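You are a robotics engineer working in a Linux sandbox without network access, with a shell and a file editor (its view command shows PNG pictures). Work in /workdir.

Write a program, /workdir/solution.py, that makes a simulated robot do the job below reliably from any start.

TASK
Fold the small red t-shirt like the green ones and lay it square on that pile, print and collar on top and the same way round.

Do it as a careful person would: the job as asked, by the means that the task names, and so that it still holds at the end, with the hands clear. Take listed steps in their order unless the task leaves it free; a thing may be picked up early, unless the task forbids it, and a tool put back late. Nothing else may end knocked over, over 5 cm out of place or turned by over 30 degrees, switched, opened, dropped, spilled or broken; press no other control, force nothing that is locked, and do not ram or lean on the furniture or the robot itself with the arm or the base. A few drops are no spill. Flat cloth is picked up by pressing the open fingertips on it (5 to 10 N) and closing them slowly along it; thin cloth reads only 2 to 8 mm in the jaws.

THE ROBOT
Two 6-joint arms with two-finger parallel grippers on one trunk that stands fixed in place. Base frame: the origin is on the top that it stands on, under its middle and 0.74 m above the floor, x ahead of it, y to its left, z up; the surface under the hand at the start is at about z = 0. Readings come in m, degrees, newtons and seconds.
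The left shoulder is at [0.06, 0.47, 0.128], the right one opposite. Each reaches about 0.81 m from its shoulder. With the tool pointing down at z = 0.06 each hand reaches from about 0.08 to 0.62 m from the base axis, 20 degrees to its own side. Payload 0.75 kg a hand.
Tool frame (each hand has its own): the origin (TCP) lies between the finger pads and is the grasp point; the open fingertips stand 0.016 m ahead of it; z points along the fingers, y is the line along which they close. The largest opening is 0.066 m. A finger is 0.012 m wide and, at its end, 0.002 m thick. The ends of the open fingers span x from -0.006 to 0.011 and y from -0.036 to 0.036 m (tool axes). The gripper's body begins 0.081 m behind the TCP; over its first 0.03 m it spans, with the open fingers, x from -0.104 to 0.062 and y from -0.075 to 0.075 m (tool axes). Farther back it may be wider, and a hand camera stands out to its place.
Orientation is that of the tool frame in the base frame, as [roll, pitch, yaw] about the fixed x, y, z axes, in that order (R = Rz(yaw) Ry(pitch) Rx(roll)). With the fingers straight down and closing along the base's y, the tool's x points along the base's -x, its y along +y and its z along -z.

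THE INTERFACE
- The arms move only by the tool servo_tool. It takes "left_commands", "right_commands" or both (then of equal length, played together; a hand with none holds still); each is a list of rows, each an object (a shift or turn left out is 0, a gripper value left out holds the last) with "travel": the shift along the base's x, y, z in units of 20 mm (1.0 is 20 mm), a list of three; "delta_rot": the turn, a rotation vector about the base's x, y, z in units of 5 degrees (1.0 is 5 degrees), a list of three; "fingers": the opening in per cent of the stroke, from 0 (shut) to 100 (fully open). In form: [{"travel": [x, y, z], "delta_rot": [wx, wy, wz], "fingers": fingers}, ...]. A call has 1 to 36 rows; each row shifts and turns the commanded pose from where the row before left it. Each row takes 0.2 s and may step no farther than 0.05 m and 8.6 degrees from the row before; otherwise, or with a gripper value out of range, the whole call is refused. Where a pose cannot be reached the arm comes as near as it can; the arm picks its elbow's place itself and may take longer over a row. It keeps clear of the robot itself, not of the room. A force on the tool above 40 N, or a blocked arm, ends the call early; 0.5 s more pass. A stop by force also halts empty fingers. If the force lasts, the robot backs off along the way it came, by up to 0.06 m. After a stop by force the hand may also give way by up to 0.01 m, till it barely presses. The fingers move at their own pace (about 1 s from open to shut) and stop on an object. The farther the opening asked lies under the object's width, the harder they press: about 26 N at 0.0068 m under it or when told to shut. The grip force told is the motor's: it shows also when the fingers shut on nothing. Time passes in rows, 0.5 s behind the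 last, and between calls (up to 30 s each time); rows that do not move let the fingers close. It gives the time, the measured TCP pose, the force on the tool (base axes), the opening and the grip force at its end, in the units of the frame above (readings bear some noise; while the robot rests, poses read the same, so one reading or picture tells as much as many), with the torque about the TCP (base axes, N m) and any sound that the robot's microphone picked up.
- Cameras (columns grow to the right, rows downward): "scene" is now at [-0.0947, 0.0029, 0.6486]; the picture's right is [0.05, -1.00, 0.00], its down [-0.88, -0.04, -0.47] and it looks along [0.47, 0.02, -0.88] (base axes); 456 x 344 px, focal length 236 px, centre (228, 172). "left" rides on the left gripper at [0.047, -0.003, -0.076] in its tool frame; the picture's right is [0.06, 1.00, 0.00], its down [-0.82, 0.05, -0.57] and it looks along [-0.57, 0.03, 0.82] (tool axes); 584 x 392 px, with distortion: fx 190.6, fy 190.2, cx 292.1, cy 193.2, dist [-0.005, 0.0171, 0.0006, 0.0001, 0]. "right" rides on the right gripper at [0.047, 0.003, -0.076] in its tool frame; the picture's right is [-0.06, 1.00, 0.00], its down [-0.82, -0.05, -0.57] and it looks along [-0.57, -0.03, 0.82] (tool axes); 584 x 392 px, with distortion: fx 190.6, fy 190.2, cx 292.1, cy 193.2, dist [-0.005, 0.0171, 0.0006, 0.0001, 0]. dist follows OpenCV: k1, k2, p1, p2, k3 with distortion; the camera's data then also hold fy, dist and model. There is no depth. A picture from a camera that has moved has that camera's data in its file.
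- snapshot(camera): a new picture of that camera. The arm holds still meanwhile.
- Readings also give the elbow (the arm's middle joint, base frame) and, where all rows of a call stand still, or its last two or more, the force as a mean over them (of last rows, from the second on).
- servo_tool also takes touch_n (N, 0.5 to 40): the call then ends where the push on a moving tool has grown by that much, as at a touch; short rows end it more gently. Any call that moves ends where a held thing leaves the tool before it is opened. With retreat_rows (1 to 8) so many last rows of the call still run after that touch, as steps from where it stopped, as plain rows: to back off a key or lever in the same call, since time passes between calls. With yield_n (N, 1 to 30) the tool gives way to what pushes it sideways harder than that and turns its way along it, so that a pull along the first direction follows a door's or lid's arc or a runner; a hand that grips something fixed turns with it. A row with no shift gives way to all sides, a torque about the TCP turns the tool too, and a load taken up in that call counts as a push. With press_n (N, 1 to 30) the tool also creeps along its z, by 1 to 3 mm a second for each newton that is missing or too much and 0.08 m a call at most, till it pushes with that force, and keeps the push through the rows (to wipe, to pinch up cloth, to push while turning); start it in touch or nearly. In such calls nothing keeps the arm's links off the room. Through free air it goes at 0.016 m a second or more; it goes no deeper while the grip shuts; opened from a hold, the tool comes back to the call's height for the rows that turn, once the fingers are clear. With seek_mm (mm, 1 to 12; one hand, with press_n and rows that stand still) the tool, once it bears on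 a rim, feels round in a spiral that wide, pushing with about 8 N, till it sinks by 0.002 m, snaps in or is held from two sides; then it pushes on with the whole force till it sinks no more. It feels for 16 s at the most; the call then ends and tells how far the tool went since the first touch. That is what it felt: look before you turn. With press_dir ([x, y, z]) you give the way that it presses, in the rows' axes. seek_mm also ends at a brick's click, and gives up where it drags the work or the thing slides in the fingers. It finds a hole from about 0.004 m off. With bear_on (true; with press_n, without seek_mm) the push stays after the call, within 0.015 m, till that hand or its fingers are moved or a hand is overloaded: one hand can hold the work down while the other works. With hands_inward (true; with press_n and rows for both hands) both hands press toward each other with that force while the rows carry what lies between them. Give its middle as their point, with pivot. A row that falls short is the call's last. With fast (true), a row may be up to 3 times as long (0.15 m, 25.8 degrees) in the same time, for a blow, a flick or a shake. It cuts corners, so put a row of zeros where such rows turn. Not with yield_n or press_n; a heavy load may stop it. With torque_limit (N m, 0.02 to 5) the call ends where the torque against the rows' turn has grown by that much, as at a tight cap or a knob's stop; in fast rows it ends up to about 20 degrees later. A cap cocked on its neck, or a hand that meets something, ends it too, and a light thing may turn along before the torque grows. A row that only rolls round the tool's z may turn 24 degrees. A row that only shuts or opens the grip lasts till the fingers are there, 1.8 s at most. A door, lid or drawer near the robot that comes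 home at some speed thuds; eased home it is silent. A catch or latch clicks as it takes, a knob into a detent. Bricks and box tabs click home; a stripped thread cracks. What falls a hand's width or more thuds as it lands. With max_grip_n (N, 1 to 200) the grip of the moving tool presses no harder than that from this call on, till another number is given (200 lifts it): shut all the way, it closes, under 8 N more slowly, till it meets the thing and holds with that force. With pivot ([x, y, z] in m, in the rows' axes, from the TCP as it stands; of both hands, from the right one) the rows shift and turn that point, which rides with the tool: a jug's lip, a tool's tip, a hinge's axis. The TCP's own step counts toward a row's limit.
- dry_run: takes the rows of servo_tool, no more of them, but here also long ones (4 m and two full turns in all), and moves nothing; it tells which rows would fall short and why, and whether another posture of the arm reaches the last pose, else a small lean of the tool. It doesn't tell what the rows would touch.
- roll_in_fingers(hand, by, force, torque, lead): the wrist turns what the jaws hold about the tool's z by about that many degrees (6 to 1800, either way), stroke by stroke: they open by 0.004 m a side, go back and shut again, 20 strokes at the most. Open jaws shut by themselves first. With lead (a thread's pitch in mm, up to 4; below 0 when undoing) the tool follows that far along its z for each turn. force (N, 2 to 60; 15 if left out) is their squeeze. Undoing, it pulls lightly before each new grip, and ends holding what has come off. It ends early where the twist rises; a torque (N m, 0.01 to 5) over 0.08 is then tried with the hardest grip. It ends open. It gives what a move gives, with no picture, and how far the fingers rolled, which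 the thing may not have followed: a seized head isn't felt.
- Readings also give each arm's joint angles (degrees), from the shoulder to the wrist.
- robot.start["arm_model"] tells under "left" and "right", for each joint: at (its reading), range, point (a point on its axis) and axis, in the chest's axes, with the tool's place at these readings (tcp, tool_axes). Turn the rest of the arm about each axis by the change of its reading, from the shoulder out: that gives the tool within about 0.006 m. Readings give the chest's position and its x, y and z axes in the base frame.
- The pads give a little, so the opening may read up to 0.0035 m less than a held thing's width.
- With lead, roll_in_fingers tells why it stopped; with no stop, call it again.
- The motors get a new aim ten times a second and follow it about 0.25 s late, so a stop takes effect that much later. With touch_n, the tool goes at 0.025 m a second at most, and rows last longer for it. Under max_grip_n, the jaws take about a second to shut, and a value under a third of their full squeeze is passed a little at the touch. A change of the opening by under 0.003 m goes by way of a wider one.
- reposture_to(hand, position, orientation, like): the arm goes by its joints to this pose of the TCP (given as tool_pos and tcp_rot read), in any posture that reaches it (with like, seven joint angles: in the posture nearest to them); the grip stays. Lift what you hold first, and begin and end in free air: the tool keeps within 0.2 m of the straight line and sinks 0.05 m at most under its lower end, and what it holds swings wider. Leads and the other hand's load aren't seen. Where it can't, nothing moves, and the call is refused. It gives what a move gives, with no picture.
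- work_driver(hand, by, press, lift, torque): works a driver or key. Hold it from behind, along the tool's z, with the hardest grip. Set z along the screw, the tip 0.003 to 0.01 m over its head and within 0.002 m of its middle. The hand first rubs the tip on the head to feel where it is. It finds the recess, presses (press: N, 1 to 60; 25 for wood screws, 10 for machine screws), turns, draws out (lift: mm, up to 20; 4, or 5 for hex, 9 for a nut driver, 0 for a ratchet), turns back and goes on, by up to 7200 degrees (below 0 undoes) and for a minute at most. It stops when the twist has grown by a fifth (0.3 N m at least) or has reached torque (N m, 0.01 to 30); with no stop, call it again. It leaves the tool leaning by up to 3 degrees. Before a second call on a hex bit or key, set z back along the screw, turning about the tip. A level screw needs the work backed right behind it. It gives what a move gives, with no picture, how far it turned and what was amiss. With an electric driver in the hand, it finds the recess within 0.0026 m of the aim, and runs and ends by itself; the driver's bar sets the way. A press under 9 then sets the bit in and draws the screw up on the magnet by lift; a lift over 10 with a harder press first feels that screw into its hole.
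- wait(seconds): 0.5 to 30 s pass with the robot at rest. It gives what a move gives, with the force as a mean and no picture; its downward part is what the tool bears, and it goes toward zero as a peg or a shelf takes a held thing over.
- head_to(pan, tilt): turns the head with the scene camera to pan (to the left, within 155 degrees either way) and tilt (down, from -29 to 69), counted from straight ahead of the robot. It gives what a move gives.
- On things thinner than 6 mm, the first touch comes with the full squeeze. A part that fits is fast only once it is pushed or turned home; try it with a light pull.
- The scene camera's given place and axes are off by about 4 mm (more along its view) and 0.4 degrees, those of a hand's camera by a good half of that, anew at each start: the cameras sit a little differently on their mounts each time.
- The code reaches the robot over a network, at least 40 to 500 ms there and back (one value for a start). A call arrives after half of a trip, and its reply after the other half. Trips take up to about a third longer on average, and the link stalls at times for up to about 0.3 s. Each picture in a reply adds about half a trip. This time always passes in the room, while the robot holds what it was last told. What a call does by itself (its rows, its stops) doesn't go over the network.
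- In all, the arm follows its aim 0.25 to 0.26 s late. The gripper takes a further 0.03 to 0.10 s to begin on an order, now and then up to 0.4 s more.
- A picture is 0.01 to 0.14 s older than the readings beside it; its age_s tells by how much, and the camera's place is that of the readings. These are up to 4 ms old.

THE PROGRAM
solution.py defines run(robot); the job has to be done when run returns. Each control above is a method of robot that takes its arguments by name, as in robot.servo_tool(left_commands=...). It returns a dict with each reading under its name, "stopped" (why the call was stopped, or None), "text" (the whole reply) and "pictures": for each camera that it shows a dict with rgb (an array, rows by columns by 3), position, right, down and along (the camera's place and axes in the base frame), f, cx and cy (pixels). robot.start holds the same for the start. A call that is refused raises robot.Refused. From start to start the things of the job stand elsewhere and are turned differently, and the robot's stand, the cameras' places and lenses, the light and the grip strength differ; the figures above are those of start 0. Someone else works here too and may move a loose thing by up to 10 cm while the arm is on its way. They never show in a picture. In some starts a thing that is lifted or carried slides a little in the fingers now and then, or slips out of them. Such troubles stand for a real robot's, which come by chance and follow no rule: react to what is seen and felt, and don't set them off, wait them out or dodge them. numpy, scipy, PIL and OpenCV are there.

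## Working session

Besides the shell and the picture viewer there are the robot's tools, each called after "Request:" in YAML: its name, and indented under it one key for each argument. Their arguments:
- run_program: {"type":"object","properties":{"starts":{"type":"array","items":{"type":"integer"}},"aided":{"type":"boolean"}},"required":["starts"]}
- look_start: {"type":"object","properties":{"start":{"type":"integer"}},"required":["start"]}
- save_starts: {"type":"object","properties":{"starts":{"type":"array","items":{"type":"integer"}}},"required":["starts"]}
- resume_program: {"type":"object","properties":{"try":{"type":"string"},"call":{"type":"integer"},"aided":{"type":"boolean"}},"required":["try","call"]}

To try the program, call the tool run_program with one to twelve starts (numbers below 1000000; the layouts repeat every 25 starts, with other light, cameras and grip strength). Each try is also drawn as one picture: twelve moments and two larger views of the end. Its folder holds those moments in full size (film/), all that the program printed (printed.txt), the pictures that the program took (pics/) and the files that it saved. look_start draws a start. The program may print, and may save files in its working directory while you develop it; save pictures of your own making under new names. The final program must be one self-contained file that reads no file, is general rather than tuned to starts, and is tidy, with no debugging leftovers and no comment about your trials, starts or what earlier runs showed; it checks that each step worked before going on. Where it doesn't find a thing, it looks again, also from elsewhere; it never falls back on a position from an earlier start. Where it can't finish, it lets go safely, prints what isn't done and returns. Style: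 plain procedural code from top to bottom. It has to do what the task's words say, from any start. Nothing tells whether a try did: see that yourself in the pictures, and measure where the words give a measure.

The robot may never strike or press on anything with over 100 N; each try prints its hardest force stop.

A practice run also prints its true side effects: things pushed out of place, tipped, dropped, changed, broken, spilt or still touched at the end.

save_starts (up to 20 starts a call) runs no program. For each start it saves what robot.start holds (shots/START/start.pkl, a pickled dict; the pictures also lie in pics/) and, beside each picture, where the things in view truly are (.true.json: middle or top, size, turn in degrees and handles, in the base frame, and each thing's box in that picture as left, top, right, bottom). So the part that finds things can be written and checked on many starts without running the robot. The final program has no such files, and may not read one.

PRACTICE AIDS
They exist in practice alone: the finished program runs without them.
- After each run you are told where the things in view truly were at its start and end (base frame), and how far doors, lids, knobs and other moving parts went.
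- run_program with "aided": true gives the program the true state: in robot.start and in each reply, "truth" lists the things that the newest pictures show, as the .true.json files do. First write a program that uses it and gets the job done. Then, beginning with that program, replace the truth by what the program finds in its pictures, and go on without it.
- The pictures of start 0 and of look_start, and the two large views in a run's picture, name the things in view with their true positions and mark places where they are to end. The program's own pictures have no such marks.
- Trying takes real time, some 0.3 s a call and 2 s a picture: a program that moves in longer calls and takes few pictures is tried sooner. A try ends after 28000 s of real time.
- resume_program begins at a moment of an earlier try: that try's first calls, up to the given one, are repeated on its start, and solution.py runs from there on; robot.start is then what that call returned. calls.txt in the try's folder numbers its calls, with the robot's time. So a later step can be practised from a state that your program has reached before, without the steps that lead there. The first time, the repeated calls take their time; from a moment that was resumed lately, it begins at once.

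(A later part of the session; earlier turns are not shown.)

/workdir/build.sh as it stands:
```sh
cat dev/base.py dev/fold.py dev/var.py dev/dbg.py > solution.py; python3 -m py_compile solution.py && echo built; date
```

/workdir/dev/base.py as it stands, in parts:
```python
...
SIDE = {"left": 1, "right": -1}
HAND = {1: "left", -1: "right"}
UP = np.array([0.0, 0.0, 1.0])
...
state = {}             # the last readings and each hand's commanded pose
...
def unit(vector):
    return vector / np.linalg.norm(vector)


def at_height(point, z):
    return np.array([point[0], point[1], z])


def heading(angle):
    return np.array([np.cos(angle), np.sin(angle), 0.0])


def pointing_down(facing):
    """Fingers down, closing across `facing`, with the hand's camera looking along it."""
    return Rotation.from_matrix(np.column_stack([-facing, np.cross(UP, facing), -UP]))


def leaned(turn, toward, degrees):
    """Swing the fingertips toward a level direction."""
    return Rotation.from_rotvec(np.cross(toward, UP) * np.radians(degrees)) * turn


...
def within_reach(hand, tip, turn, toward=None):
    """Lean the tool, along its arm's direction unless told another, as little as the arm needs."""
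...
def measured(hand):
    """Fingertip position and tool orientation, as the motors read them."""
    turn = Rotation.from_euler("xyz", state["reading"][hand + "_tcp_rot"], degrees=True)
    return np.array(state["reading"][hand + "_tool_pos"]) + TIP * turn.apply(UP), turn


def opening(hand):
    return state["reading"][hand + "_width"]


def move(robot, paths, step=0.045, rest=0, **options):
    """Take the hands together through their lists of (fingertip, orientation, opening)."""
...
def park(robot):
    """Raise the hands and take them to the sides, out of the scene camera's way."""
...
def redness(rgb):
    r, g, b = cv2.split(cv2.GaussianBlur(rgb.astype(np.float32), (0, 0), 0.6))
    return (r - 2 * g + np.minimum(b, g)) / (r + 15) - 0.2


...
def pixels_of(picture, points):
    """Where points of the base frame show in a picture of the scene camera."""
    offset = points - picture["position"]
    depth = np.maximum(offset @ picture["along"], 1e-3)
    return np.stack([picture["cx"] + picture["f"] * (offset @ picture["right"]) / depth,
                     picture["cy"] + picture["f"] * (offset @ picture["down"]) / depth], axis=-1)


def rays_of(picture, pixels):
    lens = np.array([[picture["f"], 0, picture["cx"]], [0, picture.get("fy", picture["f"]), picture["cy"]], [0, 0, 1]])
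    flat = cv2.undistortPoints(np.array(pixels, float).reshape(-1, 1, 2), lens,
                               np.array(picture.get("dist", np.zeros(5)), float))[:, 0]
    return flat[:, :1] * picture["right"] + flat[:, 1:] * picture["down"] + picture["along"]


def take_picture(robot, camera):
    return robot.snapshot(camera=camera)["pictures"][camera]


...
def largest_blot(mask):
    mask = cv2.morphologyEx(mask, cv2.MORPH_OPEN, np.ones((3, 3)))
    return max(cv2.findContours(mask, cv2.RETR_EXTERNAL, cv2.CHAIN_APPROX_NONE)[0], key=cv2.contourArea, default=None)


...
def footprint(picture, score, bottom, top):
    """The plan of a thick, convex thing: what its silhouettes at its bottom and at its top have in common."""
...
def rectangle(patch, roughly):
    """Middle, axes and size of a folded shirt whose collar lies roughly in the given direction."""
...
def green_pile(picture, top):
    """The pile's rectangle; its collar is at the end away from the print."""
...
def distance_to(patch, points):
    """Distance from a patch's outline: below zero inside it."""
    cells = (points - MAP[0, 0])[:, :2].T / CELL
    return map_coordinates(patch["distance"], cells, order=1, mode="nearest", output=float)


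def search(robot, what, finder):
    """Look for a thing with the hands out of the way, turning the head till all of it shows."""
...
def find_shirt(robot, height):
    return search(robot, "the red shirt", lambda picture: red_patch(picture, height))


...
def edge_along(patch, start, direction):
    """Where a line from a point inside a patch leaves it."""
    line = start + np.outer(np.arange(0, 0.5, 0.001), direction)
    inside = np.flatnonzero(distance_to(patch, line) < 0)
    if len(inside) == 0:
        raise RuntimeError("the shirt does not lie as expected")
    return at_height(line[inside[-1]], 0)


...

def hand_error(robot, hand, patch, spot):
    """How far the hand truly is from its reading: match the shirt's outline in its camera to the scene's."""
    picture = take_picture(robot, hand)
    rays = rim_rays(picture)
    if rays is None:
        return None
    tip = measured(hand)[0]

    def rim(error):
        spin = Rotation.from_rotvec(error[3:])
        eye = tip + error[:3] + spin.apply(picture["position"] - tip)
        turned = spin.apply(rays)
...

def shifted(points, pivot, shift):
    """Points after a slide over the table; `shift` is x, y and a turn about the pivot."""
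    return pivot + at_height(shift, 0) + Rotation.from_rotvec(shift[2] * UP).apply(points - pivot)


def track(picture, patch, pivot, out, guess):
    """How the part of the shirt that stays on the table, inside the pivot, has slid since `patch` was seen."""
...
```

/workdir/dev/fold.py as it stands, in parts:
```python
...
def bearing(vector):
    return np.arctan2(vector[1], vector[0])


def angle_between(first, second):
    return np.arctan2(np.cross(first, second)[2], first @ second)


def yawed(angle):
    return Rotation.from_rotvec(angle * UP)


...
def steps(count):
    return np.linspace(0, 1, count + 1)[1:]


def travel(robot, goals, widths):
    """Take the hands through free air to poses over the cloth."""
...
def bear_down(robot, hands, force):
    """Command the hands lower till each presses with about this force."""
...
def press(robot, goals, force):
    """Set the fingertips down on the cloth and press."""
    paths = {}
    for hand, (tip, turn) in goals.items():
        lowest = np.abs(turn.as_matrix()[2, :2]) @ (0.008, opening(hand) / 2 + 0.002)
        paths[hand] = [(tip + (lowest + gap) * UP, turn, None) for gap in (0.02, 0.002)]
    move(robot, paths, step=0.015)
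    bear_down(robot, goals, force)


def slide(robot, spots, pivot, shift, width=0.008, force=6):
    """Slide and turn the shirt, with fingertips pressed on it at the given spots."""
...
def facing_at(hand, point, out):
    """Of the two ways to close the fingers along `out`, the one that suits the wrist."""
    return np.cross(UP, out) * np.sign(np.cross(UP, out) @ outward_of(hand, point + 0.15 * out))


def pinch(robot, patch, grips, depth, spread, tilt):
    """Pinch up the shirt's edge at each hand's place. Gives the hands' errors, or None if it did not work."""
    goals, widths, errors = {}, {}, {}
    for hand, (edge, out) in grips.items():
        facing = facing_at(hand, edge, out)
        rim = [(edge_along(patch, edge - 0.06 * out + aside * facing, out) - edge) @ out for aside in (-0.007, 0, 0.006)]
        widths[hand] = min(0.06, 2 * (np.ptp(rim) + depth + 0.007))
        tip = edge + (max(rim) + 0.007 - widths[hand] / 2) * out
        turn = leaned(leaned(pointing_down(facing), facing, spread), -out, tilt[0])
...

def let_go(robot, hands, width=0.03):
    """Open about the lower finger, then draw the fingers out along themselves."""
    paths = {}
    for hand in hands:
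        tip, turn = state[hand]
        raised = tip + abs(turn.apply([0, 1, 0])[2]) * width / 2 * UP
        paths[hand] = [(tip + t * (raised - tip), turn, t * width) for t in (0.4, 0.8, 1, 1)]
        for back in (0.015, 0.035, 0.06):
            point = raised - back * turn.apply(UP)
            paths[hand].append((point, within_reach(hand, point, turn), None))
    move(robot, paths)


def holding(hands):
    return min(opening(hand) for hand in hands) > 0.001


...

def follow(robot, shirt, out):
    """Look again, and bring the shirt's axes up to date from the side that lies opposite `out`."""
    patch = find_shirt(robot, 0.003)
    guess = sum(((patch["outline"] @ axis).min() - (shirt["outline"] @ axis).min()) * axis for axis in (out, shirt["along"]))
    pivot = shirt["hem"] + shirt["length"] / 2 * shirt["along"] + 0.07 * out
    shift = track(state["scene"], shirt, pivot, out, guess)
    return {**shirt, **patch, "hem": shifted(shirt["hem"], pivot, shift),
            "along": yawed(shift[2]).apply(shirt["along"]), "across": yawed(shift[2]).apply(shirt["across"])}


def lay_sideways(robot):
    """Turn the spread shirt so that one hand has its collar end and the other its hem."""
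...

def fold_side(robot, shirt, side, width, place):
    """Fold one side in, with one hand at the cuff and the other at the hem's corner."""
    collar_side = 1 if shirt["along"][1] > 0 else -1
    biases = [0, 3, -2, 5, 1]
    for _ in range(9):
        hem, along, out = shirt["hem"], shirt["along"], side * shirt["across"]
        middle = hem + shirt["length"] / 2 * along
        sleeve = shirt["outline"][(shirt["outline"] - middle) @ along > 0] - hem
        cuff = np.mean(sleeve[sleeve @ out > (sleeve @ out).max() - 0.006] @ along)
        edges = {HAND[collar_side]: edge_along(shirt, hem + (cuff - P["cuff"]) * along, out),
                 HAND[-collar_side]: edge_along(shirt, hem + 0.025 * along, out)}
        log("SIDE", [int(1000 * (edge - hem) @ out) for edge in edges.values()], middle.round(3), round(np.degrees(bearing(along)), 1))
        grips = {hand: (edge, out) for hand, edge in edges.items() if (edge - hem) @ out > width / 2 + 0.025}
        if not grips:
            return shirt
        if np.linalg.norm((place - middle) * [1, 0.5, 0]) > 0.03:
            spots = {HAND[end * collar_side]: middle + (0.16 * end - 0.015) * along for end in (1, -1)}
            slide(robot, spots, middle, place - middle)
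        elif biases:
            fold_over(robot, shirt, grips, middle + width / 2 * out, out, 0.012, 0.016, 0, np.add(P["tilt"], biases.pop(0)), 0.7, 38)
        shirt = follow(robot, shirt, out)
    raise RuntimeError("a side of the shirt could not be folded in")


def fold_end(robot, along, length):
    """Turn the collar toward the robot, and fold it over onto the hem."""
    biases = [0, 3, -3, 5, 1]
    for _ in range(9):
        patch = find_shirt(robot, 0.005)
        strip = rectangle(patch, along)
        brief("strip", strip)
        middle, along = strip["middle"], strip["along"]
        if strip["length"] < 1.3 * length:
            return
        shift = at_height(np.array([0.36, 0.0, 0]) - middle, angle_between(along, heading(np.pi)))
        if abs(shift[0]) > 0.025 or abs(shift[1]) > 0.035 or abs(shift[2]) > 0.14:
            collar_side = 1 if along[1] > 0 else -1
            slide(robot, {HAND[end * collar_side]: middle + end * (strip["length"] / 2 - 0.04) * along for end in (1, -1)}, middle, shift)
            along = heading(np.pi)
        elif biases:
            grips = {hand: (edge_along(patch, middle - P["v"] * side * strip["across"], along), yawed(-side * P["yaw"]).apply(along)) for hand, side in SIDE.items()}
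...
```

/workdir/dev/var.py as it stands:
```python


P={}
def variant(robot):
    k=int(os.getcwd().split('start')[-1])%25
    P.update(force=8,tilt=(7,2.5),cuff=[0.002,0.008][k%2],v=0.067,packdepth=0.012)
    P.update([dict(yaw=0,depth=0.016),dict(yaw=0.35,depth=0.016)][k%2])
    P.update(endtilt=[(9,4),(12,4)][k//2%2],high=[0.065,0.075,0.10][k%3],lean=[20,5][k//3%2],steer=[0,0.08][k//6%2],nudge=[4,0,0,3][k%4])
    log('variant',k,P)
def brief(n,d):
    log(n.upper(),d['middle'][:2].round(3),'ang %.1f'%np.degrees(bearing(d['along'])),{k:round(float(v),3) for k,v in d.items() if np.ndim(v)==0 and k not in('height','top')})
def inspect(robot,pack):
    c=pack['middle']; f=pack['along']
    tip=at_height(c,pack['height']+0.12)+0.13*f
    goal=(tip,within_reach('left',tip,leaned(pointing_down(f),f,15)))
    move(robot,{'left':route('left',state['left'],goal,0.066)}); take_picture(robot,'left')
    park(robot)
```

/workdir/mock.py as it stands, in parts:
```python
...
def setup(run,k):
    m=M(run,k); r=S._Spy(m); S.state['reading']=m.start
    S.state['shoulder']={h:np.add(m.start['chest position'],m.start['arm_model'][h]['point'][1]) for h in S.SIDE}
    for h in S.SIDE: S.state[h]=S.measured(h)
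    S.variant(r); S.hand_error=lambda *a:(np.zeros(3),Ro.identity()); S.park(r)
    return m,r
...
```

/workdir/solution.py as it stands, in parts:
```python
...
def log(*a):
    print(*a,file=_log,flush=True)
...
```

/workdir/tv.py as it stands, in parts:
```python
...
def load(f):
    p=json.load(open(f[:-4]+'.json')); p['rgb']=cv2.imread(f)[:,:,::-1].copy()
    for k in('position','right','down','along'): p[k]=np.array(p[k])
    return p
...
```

```bash
cd /workdir && cp dev/fold.py dev/fold_v4.py && python3 - <<'E'
import re
b=open('dev/base.py').read()
b=b.replace('''def hand_error(robot, hand, patch, spot):
    """How far the hand truly is from its reading: match the shirt's outline in its camera to the scene's."""
    picture = take_picture(robot, hand)
''','''def hand_error(robot, hand, patch, spot):
    """How far the hand truly is from its reading: match the shirt's outline in its camera to the scene's."""
    picture = take_picture(robot, hand)
''')
b=b.replace('''def shifted(points''','''def corner_error(robot, hand, patch, spot):
    """How far the hand truly is from its reading, judged by where its camera sees a corner of the folded shirt."""
    picture = take_picture(robot, hand)
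    contour = largest_blot((redness(picture["rgb"]) > 0).astype(np.uint8))
    if contour is None:
        return None
    rays = rays_of(picture, contour[:, 0])
    seen = picture["position"] + rays * (patch["height"] - picture["position"][2]) / np.minimum(rays[:, 2:], -0.1)
    out = unit(at_height(spot - patch["middle"], 0))
    corners = []
    for points in (patch["outline"], seen):
        points = points[np.linalg.norm((points - spot)[:, :2], axis=1) < 0.08]
        if len(points) < 10:
            return None
        reach = points @ out
        flanks = points[np.abs(reach - reach.max() + 0.008) < 0.008] @ np.cross(UP, out)
        corners.append(reach.max() * out + (flanks.min() + flanks.max()) / 2 * np.cross(UP, out))
    log("corner_error", np.round((corners[0] - corners[1]) * 1000, 1))
    if np.linalg.norm(corners[0] - corners[1]) > 0.045:
        return None
    return corners[0] - corners[1], Rotation.identity()


def shifted(points''')
b=b.replace('''    return at_height(line[inside[-1]], 0)''','''    return at_height(line[inside[-1]], patch["height"])''')
open('dev/base.py','w').write(b)

f=open('dev/fold.py').read()
head=f[:f.index('def pinch(')]
follow=f[f.index('def follow('):f.index('def fold_side(')]
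letgo=f[f.index('def let_go('):f.index('def holding(')]
new=head+'''def pinch(robot, patch, grips, depth, spread, tilt, locate=hand_error, hover=0.07):
    """Pinch up the shirt's edge at each hand's place. Gives the hands' errors, or None if it did not work."""
    goals, widths, errors = {}, {}, {}
    for hand, (edge, out) in grips.items():
        facing = facing_at(hand, edge, out)
        rim = [(edge_along(patch, edge - 0.06 * out + aside * facing, out) - edge) @ out for aside in (-0.007, 0, 0.006)]
        widths[hand] = min(0.06, 2 * (np.ptp(rim) + depth + 0.007))
        tip = edge + (max(rim) + 0.007 - widths[hand] / 2) * out
        turn = leaned(leaned(pointing_down(facing), facing, spread), -out, tilt[0])
        goals[hand] = (tip, within_reach(hand, tip, turn, facing))
    travel(robot, {hand: (tip - hover * turn.apply(UP), turn) for hand, (tip, turn) in goals.items()}, widths)
    for hand, (tip, turn) in goals.items():
        found = locate(robot, hand, patch, grips[hand][0])
        if found is None:
            return None
        errors[hand] = at_height(found[0], 0)
        goals[hand] = (tip - errors[hand], within_reach(hand, tip - errors[hand], found[1].inv() * turn, facing_at(hand, *grips[hand])))
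    press(robot, goals, P["force"])
    for hand in grips:
        if spread or len(grips) == 1: take_picture(robot, hand)
    closed = 0
    for _ in range(3):
        paths = {hand: [] for hand in grips}
        for hand, (_, out) in grips.items():
            sink = widths[hand] / 2 * np.radians(tilt[0] - 2)
            for t in steps(8)[int(8 * closed):]:
                turn = leaned(goals[hand][1], out, (tilt[0] - tilt[1]) * min(1, 1.6 * t))
                paths[hand].append((state[hand][0] - sink * ((1 - closed) ** 2 - (1 - t) ** 2) * UP, turn, (1 - t) * widths[hand]))
        if move(robot, paths, rest=2):
            break
        closed = np.clip(min(1 - opening(hand) / widths[hand] for hand in grips), 0, 0.9)
        bear_down(robot, grips, P["force"])
    for hand in grips:
        if spread or len(grips) == 1: take_picture(robot, hand)
    for hand in grips:
        errors[hand][2] = 0.001 - measured(hand)[0][2]
    log("PINCH", [round(opening(hand) * 1000, 1) for hand in grips], "of", [int(widths[hand] * 1000) for hand in grips])
    if min(opening(hand) for hand in grips) < 0.0016:
        move(robot, {hand: [(state[hand][0] + rise * UP, state[hand][1], part * widths[hand]) for rise, part in ((0.004, 0.3), (0.008, 0.7), (0.02, 1), (0.05, 1))] for hand in grips})
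        return None
    return errors


'''+letgo+'''def crease_now(robot, patch, crease, out):
    """The planned crease, moved along with the shirt as far as the pinch has dragged it."""
    shift = track(take_picture(robot, "scene"), patch, crease, out, at_height(0.005 * out, 0))
    return shifted(crease, crease, shift), yawed(shift[2]).apply(out)


def arcs_over(errors, crease, out, height, rise, spread, lay):
    """For each hand, the way from its pinch to the mirror place beyond the crease."""
    paths = {}
    for hand, error in errors.items():
        tip, turn = measured(hand)[0] + error, state[hand][1]
        radius = (tip - crease) @ out
        log("radius", round(radius, 3))
        foot = at_height(tip - radius * out, 0) - error
        facing = facing_at(hand, tip, out)
        excess = np.degrees(np.arcsin(turn.apply(UP) @ facing)) - spread - 4
        paths[hand] = []
        for t in steps(14):
            point = foot + radius * np.cos(t * np.pi) * out + np.hypot(height * min(1, 2 * t), rise(t) * radius * np.sin(t * np.pi)) * UP
            paths[hand].append((point, within_reach(hand, point, leaned(leaned(turn, facing, -t * excess), out, t * lay)), None))
    return paths


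def carry(robot, paths, part):
    """Carry the cloth along a part of the arcs. If one hand loses it, the other lays its end down too."""
    held = move(robot, {hand: path[part] for hand, path in paths.items()})
    log("HELD", held, [round(opening(hand) * 1000, 1) for hand in paths])
    if not held:
        done = min(np.argmin([np.linalg.norm(goal[0] - state[hand][0]) for goal in path]) for hand, path in paths.items())
        move(robot, {hand: path[done:] if done > 8 else path[done::-1] for hand, path in paths.items()})
    return held


'''+follow+'''def fold_side(robot, shirt, side, width, place):
    """Fold one side in, with one hand at the cuff and the other at the hem's corner."""
    collar_side = 1 if shirt["along"][1] > 0 else -1
    biases = [0, 3, -2, 5, 1]
    for _ in range(9):
        hem, along, out = shirt["hem"], shirt["along"], side * shirt["across"]
        middle = hem + shirt["length"] / 2 * along
        sleeve = shirt["outline"][(shirt["outline"] - middle) @ along > 0] - hem
        cuff = np.mean(sleeve[sleeve @ out > (sleeve @ out).max() - 0.006] @ along)
        edges = {HAND[collar_side]: edge_along(shirt, hem + (cuff - 0.005) * along, out),
                 HAND[-collar_side]: edge_along(shirt, hem + 0.025 * along, out)}
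        log("SIDE", [int(1000 * (edge - hem) @ out) for edge in edges.values()], middle.round(3), round(np.degrees(bearing(along)), 1))
        grips = {hand: (edge, out) for hand, edge in edges.items() if (edge - hem) @ out > width / 2 + 0.025}
        if not grips:
            return shirt
        if np.linalg.norm((place - middle) * [1, 0.5, 0]) > 0.03:
            spots = {HAND[end * collar_side]: middle + (0.16 * end - 0.015) * along for end in (1, -1)}
            slide(robot, spots, middle, place - middle)
        elif biases:
            errors = pinch(robot, shirt, grips, 0.012, 0, np.add((7, 2.5), biases.pop(0)))
            if errors:
                crease = crease_now(robot, shirt, middle + width / 2 * out, out)
                carry(robot, arcs_over(errors, *crease, 0.016, lambda t: 0.7, 0, 38), slice(None))
                let_go(robot, grips)
        shirt = follow(robot, shirt, out)
    raise RuntimeError("a side of the shirt could not be folded in")


def sway(picture, crease, out):
    """How far the raised end of the shirt hangs to the left of the half that lies on the table."""
    left = np.cross(out, UP)
    top = np.mean([measured(hand)[0] for hand in SIDE], axis=0)
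    top -= (top - crease) @ left * left
    across = np.arange(-0.14, 0.14, 0.001)
    points = top + np.linspace(0.14, 0.3, 15)[:, None, None] * (at_height(crease, 0.02) - top) + across[:, None] * left
    red = cv2.remap(redness(picture["rgb"]), pixels_of(picture, points).astype(np.float32), None, cv2.INTER_LINEAR) > 0
    middles = [(across[row].min() + across[row].max()) / 2 for row in red if row.mean() > 0.45]
    log("sway", np.round(np.array(middles[::3]) * 1000), (red.sum(axis=1))[::3])
    return np.median(middles) if middles else 0.0


def lay_collar(robot, errors, crease, out):
    """Carry the shoulders over to the hem, centring them on the way."""
    paths = arcs_over(errors, crease, out, 0.026, P["rise"], 22, P["lay"])
    if carry(robot, paths, slice(10)):
        aside = np.clip(-P["offset"] - sway(take_picture(robot, "scene"), crease, out), -0.03, 0.03) * np.cross(out, UP)
        carry(robot, {hand: [(tip + aside, within_reach(hand, tip + aside, turn), None) for tip, turn, _ in path]
                      for hand, path in paths.items()}, slice(9, None))
        take_picture(robot, "scene")
    let_go(robot, SIDE)


def fold_end(robot, along, length):
    """Turn the collar toward the robot, and fold it over onto the hem."""
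    biases = [0, 3, -2, 5, 1]
    for _ in range(9):
        patch = find_shirt(robot, 0.005)
        strip = rectangle(patch, along)
        brief("strip", strip)
        middle, along = strip["middle"], strip["along"]
        if strip["length"] < 1.3 * length:
            return
        shift = at_height(np.array([0.365, 0.0, 0]) - middle, angle_between(along, heading(np.pi)))
        if abs(shift[0]) > 0.025 or abs(shift[1]) > 0.035 or abs(shift[2]) > 0.14:
            collar_side = 1 if along[1] > 0 else -1
            slide(robot, {HAND[end * collar_side]: middle + end * (strip["length"] / 2 - 0.04) * along for end in (1, -1)}, middle, shift)
            along = heading(np.pi)
        elif biases:
            grips = {hand: (edge_along(patch, middle - 0.068 * side * strip["across"], along), along) for hand, side in SIDE.items()}
            errors = pinch(robot, patch, grips, P["depth"], 22, np.add(P["endtilt"], biases.pop(0)))
            if errors:
                crease = middle + (strip["length"] / 2 - length - 0.029) * along
                lay_collar(robot, errors, *crease_now(robot, patch, crease, along))
    raise RuntimeError("the shirt could not be folded in half")


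def folded_shirt(picture, roughly, base):
    """The rectangle of the folded red shirt, taken to lie on a surface of the given height."""
    pack = footprint(picture, redness(picture["rgb"]), base + 0.004, base + 0.016)
    return pack and dict(pack, **rectangle(pack, roughly), base=base)


def find_pack(robot, roughly, base):
    return search(robot, "the red shirt", lambda picture: folded_shirt(picture, roughly, base))


def find_pile(robot):
    return search(robot, "the green pile", lambda picture: green_pile(picture, 0.042))


def leading_corner(pack):
    """The corner at the left end of the fold, and the direction from the middle to it."""
    out = unit(pack["width"] * pack["across"] - pack["length"] * pack["along"])
    return edge_along(pack, pack["middle"], out), out


def run_up(grip, end, length, forward, wanted):
    """From where to tow straight to the end, so that the trailing shirt arrives turned as wanted."""
    def miss(entry):
        rear = grip - 0.173 * forward
        for point in np.concatenate([np.linspace(grip, entry, 15), np.linspace(entry, end, 30)]):
            rear = point + 0.173 * unit(rear - point)
        return abs(angle_between(end - rear, wanted))

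    return min((end - length * yawed(angle).apply(wanted) for angle in np.arange(-0.4, 0.4, 0.01)), key=miss)


def tow(robot, pack, pile):
    """Pinch a corner of the folded shirt and draw it diagonally onto the pile."""
    corner, out = leading_corner(pack)
    errors = pinch(robot, pack, {"left": (corner, out)}, P["packdepth"], 0, (15, 7), corner_error, 0.04)
    if errors is None:
        return
    error = errors["left"] + pack["base"] * UP
    grip = at_height(measured("left")[0] + error, 0)
    twist = yawed(angle_between(pack["along"], pile["along"]))
    end = pile["middle"] + twist.apply(grip - pack["middle"])
    forward = yawed(2.53).apply(pack["along"])
    length = np.clip(np.linalg.norm(end - grip), 0.01, 0.27)
    entry = run_up(grip, end, length, forward, twist.apply(forward))
    ahead = unit(end - entry)
    log("held", (grip - pack["middle"]) @ pack["along"], (grip - pack["middle"]) @ pack["across"], "steer", angle_between(twist.apply(forward), ahead))
    upright = yawed(angle_between(out, ahead)) * pointing_down(facing_at("left", corner, out))

    def draw(points):
        path = []
        for point in points:
            rest = min(1, np.linalg.norm(end - point) / 0.27)
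            tip = at_height(point, pile["top"] + 0.013 + P["high"] * rest) - error
            path.append((tip, within_reach("left", tip, leaned(upright, -ahead, 10 * (1 - rest))), None))
        return move(robot, {"left": path}, step=0.025)

    going = draw([(grip + entry) / 2, entry])
    if going and not pack["base"]:
        now = green_pile(take_picture(robot, "scene"), pile["top"])
        log("pile now", now and (now["middle"] - pile["middle"]).round(3))
    if going and length > 0.06:
        going = draw(np.linspace(entry, end - 0.035 * ahead, 14)[1:])
    for part in (0.7, 1):
        seen = going and folded_shirt(take_picture(robot, "scene"), pile["along"], pile["top"])
        if seen:
            here = at_height(state["left"][0] + error, 0)
            gap = pile["middle"] - 0.004 * pile["across"] - seen["middle"]
            aside = np.cross(UP, ahead)
            skew = angle_between(seen["along"], pile["along"])
            log("gap", round(gap @ ahead, 3), round(gap @ aside, 3), round(np.degrees(skew), 1))
            end = here + np.clip(gap @ ahead, 0, 0.07) * ahead + np.clip(gap @ aside + 0.058 * skew, -0.015, 0.015) * aside
            going = draw([here + part * (end - here)])
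    if not going and opening("left") > 0.001:
        log("tow stopped")
    let_go(robot, ["left"], 0.035)


def staging(pile):
    """Where the folded shirt waits on the table, off the pile's far right corner, and which way it points."""
    for swing in np.arange(0, -1, -0.02):
        place = pile["middle"] + yawed(swing).apply(0.265 * pile["along"] - 0.22 * pile["across"])
        if place[0] < 0.6:
            break
    return place, yawed(swing).apply(pile["along"])


def stack(robot):
    """Bring the folded shirt onto the pile and square it up."""
    along = heading(0)
    pile = find_pile(robot)
    nudges = 2
    for _ in range(10):
        pack = find_pack(robot, along, pile["top"])
        if distance_to(pile, pack["outline"]).min() > 0 and distance_to(pile, pack["middle"][None]) > 0 or np.linalg.norm(pack["middle"] - pile["middle"]) > 0.24:
            pack, pile = find_pack(robot, along, 0), find_pile(robot)
            brief("pack", pack); brief("pile", pile)
            place, along = staging(pile)
            shift = at_height(place - pack["middle"], angle_between(pack["along"], along))
            if np.linalg.norm(shift[:2]) > 0.025 or abs(shift[2]) > 0.15:
                slide(robot, {"left": pack["middle"] + 0.006 * UP}, pack["middle"], shift, 0.066, 8)
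            else:
                tow(robot, pack, pile)
                along = pile["along"]
            continue
        brief("end", pack)
        shift = at_height(pile["middle"] - 0.004 * pile["across"] - pack["middle"], angle_between(pack["along"], pile["along"]))
        off = max(abs(shift @ pile[axis]) for axis in ("along", "across")) + 0.08 * abs(shift[2])
        log("off", shift.round(3), round(off, 3))
        if off < 0.012 or not nudges:
            inspect(robot, pack)
            return
        if shift @ leading_corner(pack)[1] > 0.03:
            tow(robot, pack, pile)
        else:
            nudges -= 1
            slide(robot, {"left": pack["middle"] + 0.052 * UP}, pack["middle"], shift * [1, 1, 1.5] + at_height(0.006 * unit(shift[:2]), 0), 0.066, 5)
    raise RuntimeError("the folded shirt could not be laid on the pile")


def run(robot):
    state["reading"] = robot.start
    state["shoulder"] = {hand: np.add(robot.start["chest position"], robot.start["arm_model"][hand]["point"][1])
                         for hand in SIDE}
    for hand in SIDE:
        state[hand] = measured(hand)
    variant(robot)
    park(robot)
    if robot.start["clock"] < 1: fold(robot)
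    stack(robot)


def fold(robot):
    pile = find_pile(robot)
    brief("pile", pile)
    shirt = lay_sideways(robot)
    near = -1 if shirt["across"][0] > 0 else 1
    aside = (shirt["hem"] + shirt["length"] / 2 * shirt["along"])[1]
    shirt = fold_side(robot, shirt, near, pile["width"] + 0.004, np.array([0.34, aside, 0]))
    shirt = fold_side(robot, shirt, -near, pile["width"] + 0.004, np.array([0.27, aside, 0]))
    fold_end(robot, shirt["along"], pile["length"])
'''
new=new.replace("for gap in (0.02, 0.002)]","for gap in (0.02, 0.001)]")
open('dev/fold.py','w').write(new)
v=open('dev/var.py').read()
a=v.index("    P.update(force"); z=v.index("    log('variant'")
v=v[:a]+'''    P.update(force=9,offset=0.008,packdepth=[0.012,0.008][k//6%2],high=[0.045,0.06][k//3%2],lay=[15,30][k//6%2])
    P.update(rise=[lambda t:0.7,lambda t:0.88,lambda t:0.3+0.8*t][k%3],depth=[0.012,0.016][k%2],endtilt=[(7,2.5),(9,4)][k//2%2])
'''+v[z:]
open('dev/var.py','w').write(v)
E
sh build.sh; cat mock.py; cat > ek.py <<'E'
import sys,re,glob,pickle,numpy as np,cv2,os
os.chdir('/tmp'); sys.path.insert(0,'/workdir')
import solution as S
from solution import *
os.chdir('/workdir'); S.log=lambda *a:print(*a,end=' ')
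for s,c in enumerate([111,109,122,119,110,108,110,111,116,108,131,138]):
    R=pickle.load(open(f'runs/013_start{s}/rec.pkl','rb'))
    sc=[r for r in R if r[1]=='scene' and r[0]<c][-1]; h=[r for r in R if r[0]==c][0]
    pile=green_pile(sc[2],0.042); pack=folded_shirt(sc[2],pile['along'],0)
    class Rb:
        def snapshot(s,camera): return {'pictures':{camera:h[2]}}
    state['reading']=h[3]; spot,out=leading_corner(pack); print(s,end=' ')
    hand_error(Rb(),'left',pack,spot); corner_error(Rb(),'left',pack,spot); print('pileW',round(pile['width'],3))
E
python3 ek.py
```

```text
built
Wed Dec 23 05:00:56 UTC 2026
# exercise the code paths with recorded pictures and an ideal arm
import os,sys,pickle,numpy as np,traceback
os.chdir('/tmp/m_start1'); sys.path.insert(0,'/workdir')
import solution as S
from scipy.spatial.transform import Rotation as Ro
class M:
    Refused=KeyError
    def __init__(s,run,k):
        s.R={r[0]:r for r in pickle.load(open(f'/workdir/runs/{run}_start{k}/rec.pkl','rb'))}
        s.start=pickle.load(open(f'/workdir/shots/{k}/start.pkl','rb')); s.r={k:v for k,v in s.start.items()}; s.r['stopped']=None; s.r['text']=''; s.seq=[]
    def servo_tool(s,**k):
        for h in S.SIDE:
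            for row in k.get(h+'_commands',[]):
                t=np.array(row.get('travel',[0,0,0]))*.02; w=np.array(row.get('delta_rot',[0,0,0]))*5
                assert np.linalg.norm(t)<=.05 and np.linalg.norm(w)<=8.6
                s.r[h+'_tool_pos']=list(s.r[h+'_tool_pos']+t); s.r[h+'_tcp_rot']=list((Ro.from_rotvec(w,degrees=True)*Ro.from_euler('xyz',s.r[h+'_tcp_rot'],degrees=True)).as_euler('xyz',degrees=True))
                if 'fingers' in row: s.r[h+'_width']=max(.002,row['fingers']*.00066)
            s.r[h+'_contact_force']=[0,0,round(max(0,(0.02-s.r[h+'_tool_pos'][2])*1500),1)]
        return dict(s.r)
    def reposture_to(s,hand,position,orientation,like): s.r[hand+'_tool_pos']=position; s.r[hand+'_tcp_rot']=orientation; return dict(s.r)
    def head_to(s,pan,tilt): s.r['head pan, tilt']=[pan,tilt]; return dict(s.r)
    def snapshot(s,camera):
        if camera=='scene' and s.r['left_tool_pos'][2]>.27 and s.seq: s.cur=s.seq.pop(0)
        return {'text':'','pictures':{camera:s.R[s.cur][2]}}
def setup(run,k):
    m=M(run,k); r=S._Spy(m); S.state['reading']=m.start
    S.state['shoulder']={h:np.add(m.start['chest position'],m.start['arm_model'][h]['point'][1]) for h in S.SIDE}
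    for h in S.SIDE: S.state[h]=S.measured(h)
    S.variant(r); S.hand_error=lambda *a:(np.zeros(3),Ro.identity()); S.park(r)
    return m,r
def t(f):
    try: return f()
    except Exception: print(traceback.format_exc()[-500:])
if __name__=='__main__':
    m,r=setup('012',1)
    print([k for k,v in m.R.items() if v[1]=='scene'])
    m.seq=[3,13]; sh=t(lambda:S.lay_sideways(r))
    m.seq=[13,42,42]; t(lambda:S.fold_side(r,sh,1,0.184,np.array([0.27,-0.08,0])))
    m.seq=[62,74,119]; t(lambda:S.fold_end(r,sh['along'],0.21))
    m.seq=[119,120,126,126,150,150]; S.P['nudge']=4; t(lambda:S.finish(r))
0 hand_error left [ 6.2 -2.4  9.4] [ 3.5 -1.5 -5.2] 0.87 38 [-0.1  0.7] corner_error [ 7.9 -0.2  0. ] pileW 0.176
1 hand_error left [ 6.7  3.9 16.7] [ 8.9 -2.7 -3.1] 0.83 97 [ 0.1 -0.1] corner_error [11.9 12.   0. ] pileW 0.179
2 hand_error left [8.6 0.6 3.2] [6.1 1.8 0.8] 0.81 141 [-0.  -0.2] corner_error [7.9 5.7 0. ] pileW 0.175
3 hand_error left [ 7.5 -5.3 14.1] [3.7 1.6 0.6] 0.7 54 [ 0.6 -0.7] corner_error [ 7.7 -0.4  0. ] pileW 0.179
4 hand_error left [-1.3 -2.   2.7] [ 9.7 -3.9 -0.2] 0.7 127 [ 1.1 -0.3] corner_error [3.6 7.3 0. ] pileW 0.182
5 hand_error left [10.7 -3.9 -2.7] [ 3.9  0.2 -3.6] 0.89 52 [ 2.2 -0.5] corner_error [10.1 -8.3  0. ] pileW 0.175
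6 hand_error left [ 8.8 -0.2  4.3] [ 5.1  2.9 -0.7] 0.74 114 [ 0.  -0.2] corner_error [6.9 5.  0. ] pileW 0.174
7 hand_error left [11.7  0.1 14.7] [ 3.8  3.  -2.4] 0.95 59 [ 0.7 -0. ] corner_error [9.9 5.1 0. ] pileW 0.177
8 hand_error left [-19.2 -22.4  19. ] [1.4 6.5 1.1] 0.62 12 [-6.3  3.1] corner_error [ 1.1 16.7  0. ] pileW 0.186
9 hand_error left [ 0.6 -0.3  2.5] [ 6.7 -1.8 -1.8] 0.97 98 [0.3 0.2] corner_error [0.  4.4 0. ] pileW 0.173
10 hand_error left [ 9.1 -6.7  8.8] [ 4.1 -1.8  3.8] 0.72 61 [-0.2 -1.1] corner_error [16.   0.5  0. ] pileW 0.177
11 hand_error left [ 0.9  7.  12.6] [ 3.2 -3.5 -0.4] 0.84 8 [-3.1 -0.1] corner_error [16.7 13.2  0. ] pileW 0.18
```

```bash
cd /workdir && python3 - <<'E'
f=open('dev/fold.py').read()
f=f.replace('''distance_to(pile, pack["outline"]).min() > 0 and distance_to(pile, pack["middle"][None]) > 0 or ''','')
open('dev/fold.py','w').write(f)
m=open('mock.py').read()
m=m[:m.index("    m,r=setup")]+'''    m,r=setup('013',5); S.corner_error=S.hand_error; S.pinch.__defaults__=(S.hand_error,0.07)
    k=[k for k,v in m.R.items() if v[1]=='scene' and v[3]['left_tool_pos'][2]>0.27]; print(k)
    m.seq=k[1:3]; sh=t(lambda:S.lay_sideways(r))
    m.seq=[k[3]]*3; t(lambda:S.fold_side(r,sh,-1 if sh['across'][0]>0 else 1,0.18,sh['hem']+sh['length']/2*sh['along']))
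    m.seq=k[5:8]; t(lambda:S.fold_end(r,sh['along'],0.21))
    m.seq=[96,97,97,97,105,106,106,133]; t(lambda:S.stack(r))
'''
open('mock.py','w').write(m)
E
sh build.sh; python3 mock.py; grep -v "^#" /tmp/m_start1/log.txt | cut -c1-150
```

```text
built
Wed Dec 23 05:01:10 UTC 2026
[5, 6, 14, 32, 40, 58, 59, 68, 95, 96, 97, 105, 106, 133]
variant 1 {'force': 9, 'offset': 0.008, 'packdepth': 0.012, 'high': 0.045, 'lay': 15, 'rise': <function variant.<locals>.<lambda> at 0x7f46932df6a0>, 
sideways 1 [-0.056 -0.002  1.856] 0.039
SLID
sideways 1 [ 0.005 -0.023 -0.029] 0.037
FLAT [0.335 0.073] ang 94.5 {'length': 0.434, 'half_width': 0.161, 'span': 0.5, 'asymmetry': 0.001}
SIDE [248, 160] [0.336 0.07  0.   ] 94.5
PINCH [2.0, 2.0] of [50, 39]
track [-0.005 -0.     0.   ] [ 0.001  0.    -0.   ] 110 1.0
radius 0.143
radius 0.059
HELD True [2.0, 2.0]
track [-0.015 -0.015  0.   ] [-0.01  -0.009  0.032] 208 0.95
SIDE [79, 83] [0.325 0.063 0.   ] 96.3
STRIP [0.284 0.064] ang 94.8 {'length': 0.435, 'width': 0.175}
SLID
STRIP [0.284 0.063] ang -172.8 {'length': 0.187, 'width': 0.426}
PACK [0.481 0.021] ang -2.2 {'length': 0.204, 'width': 0.174, 'base': 0.0}
PILE [0.29  0.533] ang 9.2 {'length': 0.206, 'width': 0.175}
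SLID
PACK [0.554 0.348] ang 8.2 {'length': 0.203, 'width': 0.173, 'base': 0.0}
PILE [0.29  0.533] ang 9.3 {'length': 0.206, 'width': 0.175}
SLID
END [0.284 0.523] ang 3.4 {'length': 0.213, 'width': 0.19, 'base': 0.042}
off [0.006 0.006 0.104] 0.015
SLID
END [0.284 0.523] ang 3.4 {'length': 0.213, 'width': 0.19, 'base': 0.042}
off [0.006 0.006 0.104] 0.015
SLID
END [0.284 0.523] ang 3.4 {'length': 0.213, 'width': 0.19, 'base': 0.042}
off [0.006 0.006 0.104] 0.015
```

```bash
cd /workdir && sed -i 's/m.seq=k\[5:8\]/m.seq=k[6:9]/; s/m.seq=\[96,97,97,97,105,106,106,133\]; t(lambda:S.stack(r))/m.seq=[106]; t(lambda:S.tow(r,S.find_pack(r,S.heading(0),0),S.find_pile(r)))/' mock.py && python3 mock.py; sed -n '/STRIP \[0.36/,$p' /tmp/m_start1/log.txt | cut -c1-130 | grep -v "snapshot\|repost"
```

```text
[5, 6, 14, 32, 40, 58, 59, 68, 95, 96, 97, 105, 106, 133]
STRIP [0.363 0.017] ang -179.4 {'length': 0.442, 'width': 0.169}
#38 servo_tool t=0.0 real=0 | l n=18 tip [164 109  69] lag [0 0 0] F [0, 0, 0] w 60.0 | r n=18 tip [166 -79  69] lag [0 0 0] F [0,
#39 servo_tool t=0.0 real=0 | l n=6 tip [172  83  13] lag [0 0 0] F [0, 0, 0] w 60.0 | r n=6 tip [173 -53  13] lag [0 0 0] F [0, 0
#40 servo_tool t=0.0 real=0 | l n=1 tip [172  83   8] lag [0 0 0] F [0, 0, 0] w 60.0 | r n=1 tip [173 -53   8] lag [0 0 0] F [0, 0
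#41 servo_tool t=0.0 real=0 | l n=1 tip [172  83   4] lag [0 0 0] F [0, 0, np.float64(1.9)] w 60.0 | r n=1 tip [173 -53   3] lag [
#42 servo_tool t=0.0 real=0 | l n=1 tip [172  83   1] lag [0 0 0] F [0, 0, np.float64(7.1)] w 60.0 | r n=1 tip [173 -53   0] lag [
#45 servo_tool t=0.0 real=0 | l n=10 tip [172  83  -2] lag [0 0 0] F [0, 0, np.float64(10.9)] w 2.0 | r n=10 tip [173 -53  -3] lag
PINCH [2.0, 2.0] of [59, 60]
track [-0.005 -0.     0.   ] [ 0.001  0.    -0.002] 99 1.0
radius 0.209
radius 0.209
#49 servo_tool t=0.0 real=0 | l n=15 tip [511  86 143] lag [0 0 0] F [0, 0, 0] w 2.0 | r n=15 tip [512 -50 142] lag [0 0 0] F [0, 
HELD True [2.0, 2.0]
sway [] [ 0  0  0  0 48]
#51 servo_tool t=0.0 real=0 | l n=5 tip [590  78  23] lag [0 0 0] F [0, 0, 0] w 2.0 | r n=5 tip [590 -58  22] lag [0 0 0] F [0, 0,
HELD True [2.0, 2.0]
#53 servo_tool t=0.0 real=0 | l n=7 tip [587 115  71] lag [0 0 0] F [0, 0, 0] w 30.0 | r n=7 tip [585 -97  69] lag [0 0 0] F [0, 0
#54 servo_tool t=0.0 real=0 | l n=18 tip [380 420 300] lag [0 0 0] F [0, 0, 0] w 30.0 | r n=18 tip [ 380 -420  300] lag [0 0 0] F 
STRIP [0.485 0.021] ang 177.8 {'length': 0.215, 'width': 0.173}
#60 servo_tool t=0.0 real=0 | l n=10 tip [460 407  49] lag [0 0 0] F [0, 0, 0] w 54.0 
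#61 servo_tool t=0.0 real=0 | l n=4 tip [469 401  19] lag [0 0 0] F [0, 0, 0] w 54.0 
#62 servo_tool t=0.0 real=0 | l n=1 tip [469 401  14] lag [0 0 0] F [0, 0, 0] w 54.0 
#63 servo_tool t=0.0 real=0 | l n=1 tip [469 401   9] lag [0 0 0] F [0, 0, 0] w 54.0 
#64 servo_tool t=0.0 real=0 | l n=1 tip [469 401   4] lag [0 0 0] F [0, 0, np.float64(0.2)] w 54.0 
#65 servo_tool t=0.0 real=0 | l n=1 tip [469 401   0] lag [0 0 0] F [0, 0, np.float64(7.1)] w 54.0 
#67 servo_tool t=0.0 real=0 | l n=10 tip [469 401  -6] lag [0 0 0] F [0, 0, np.float64(15.6)] w 2.0 
PINCH [2.0] of [53]
held -0.07616548298992169 0.06479829628093603 steer 0.12000000000000041
#69 servo_tool t=0.0 real=0 | l n=7 tip [460 497  93] lag [0 0 0] F [0, 0, 0] w 2.0 
pile now [0. 0. 0.]
#71 servo_tool t=0.0 real=0 | l n=13 tip [237 573  54] lag [0 0 0] F [0, 0, 0] w 2.0 
gap 0.275 -0.121 1.2
#73 servo_tool t=0.0 real=0 | l n=3 tip [194 599  51] lag [0 0 0] F [0, 0, 0] w 2.0 
gap 0.275 -0.121 1.2
#75 servo_tool t=0.0 real=1 | l n=3 tip [133 636  48] lag [0 0 0] F [0, 0, 0] w 2.0 
#76 servo_tool t=0.0 real=1 | l n=7 tip [123 639 110] lag [0 0 0] F [0, 0, 0] w 35.0 
```

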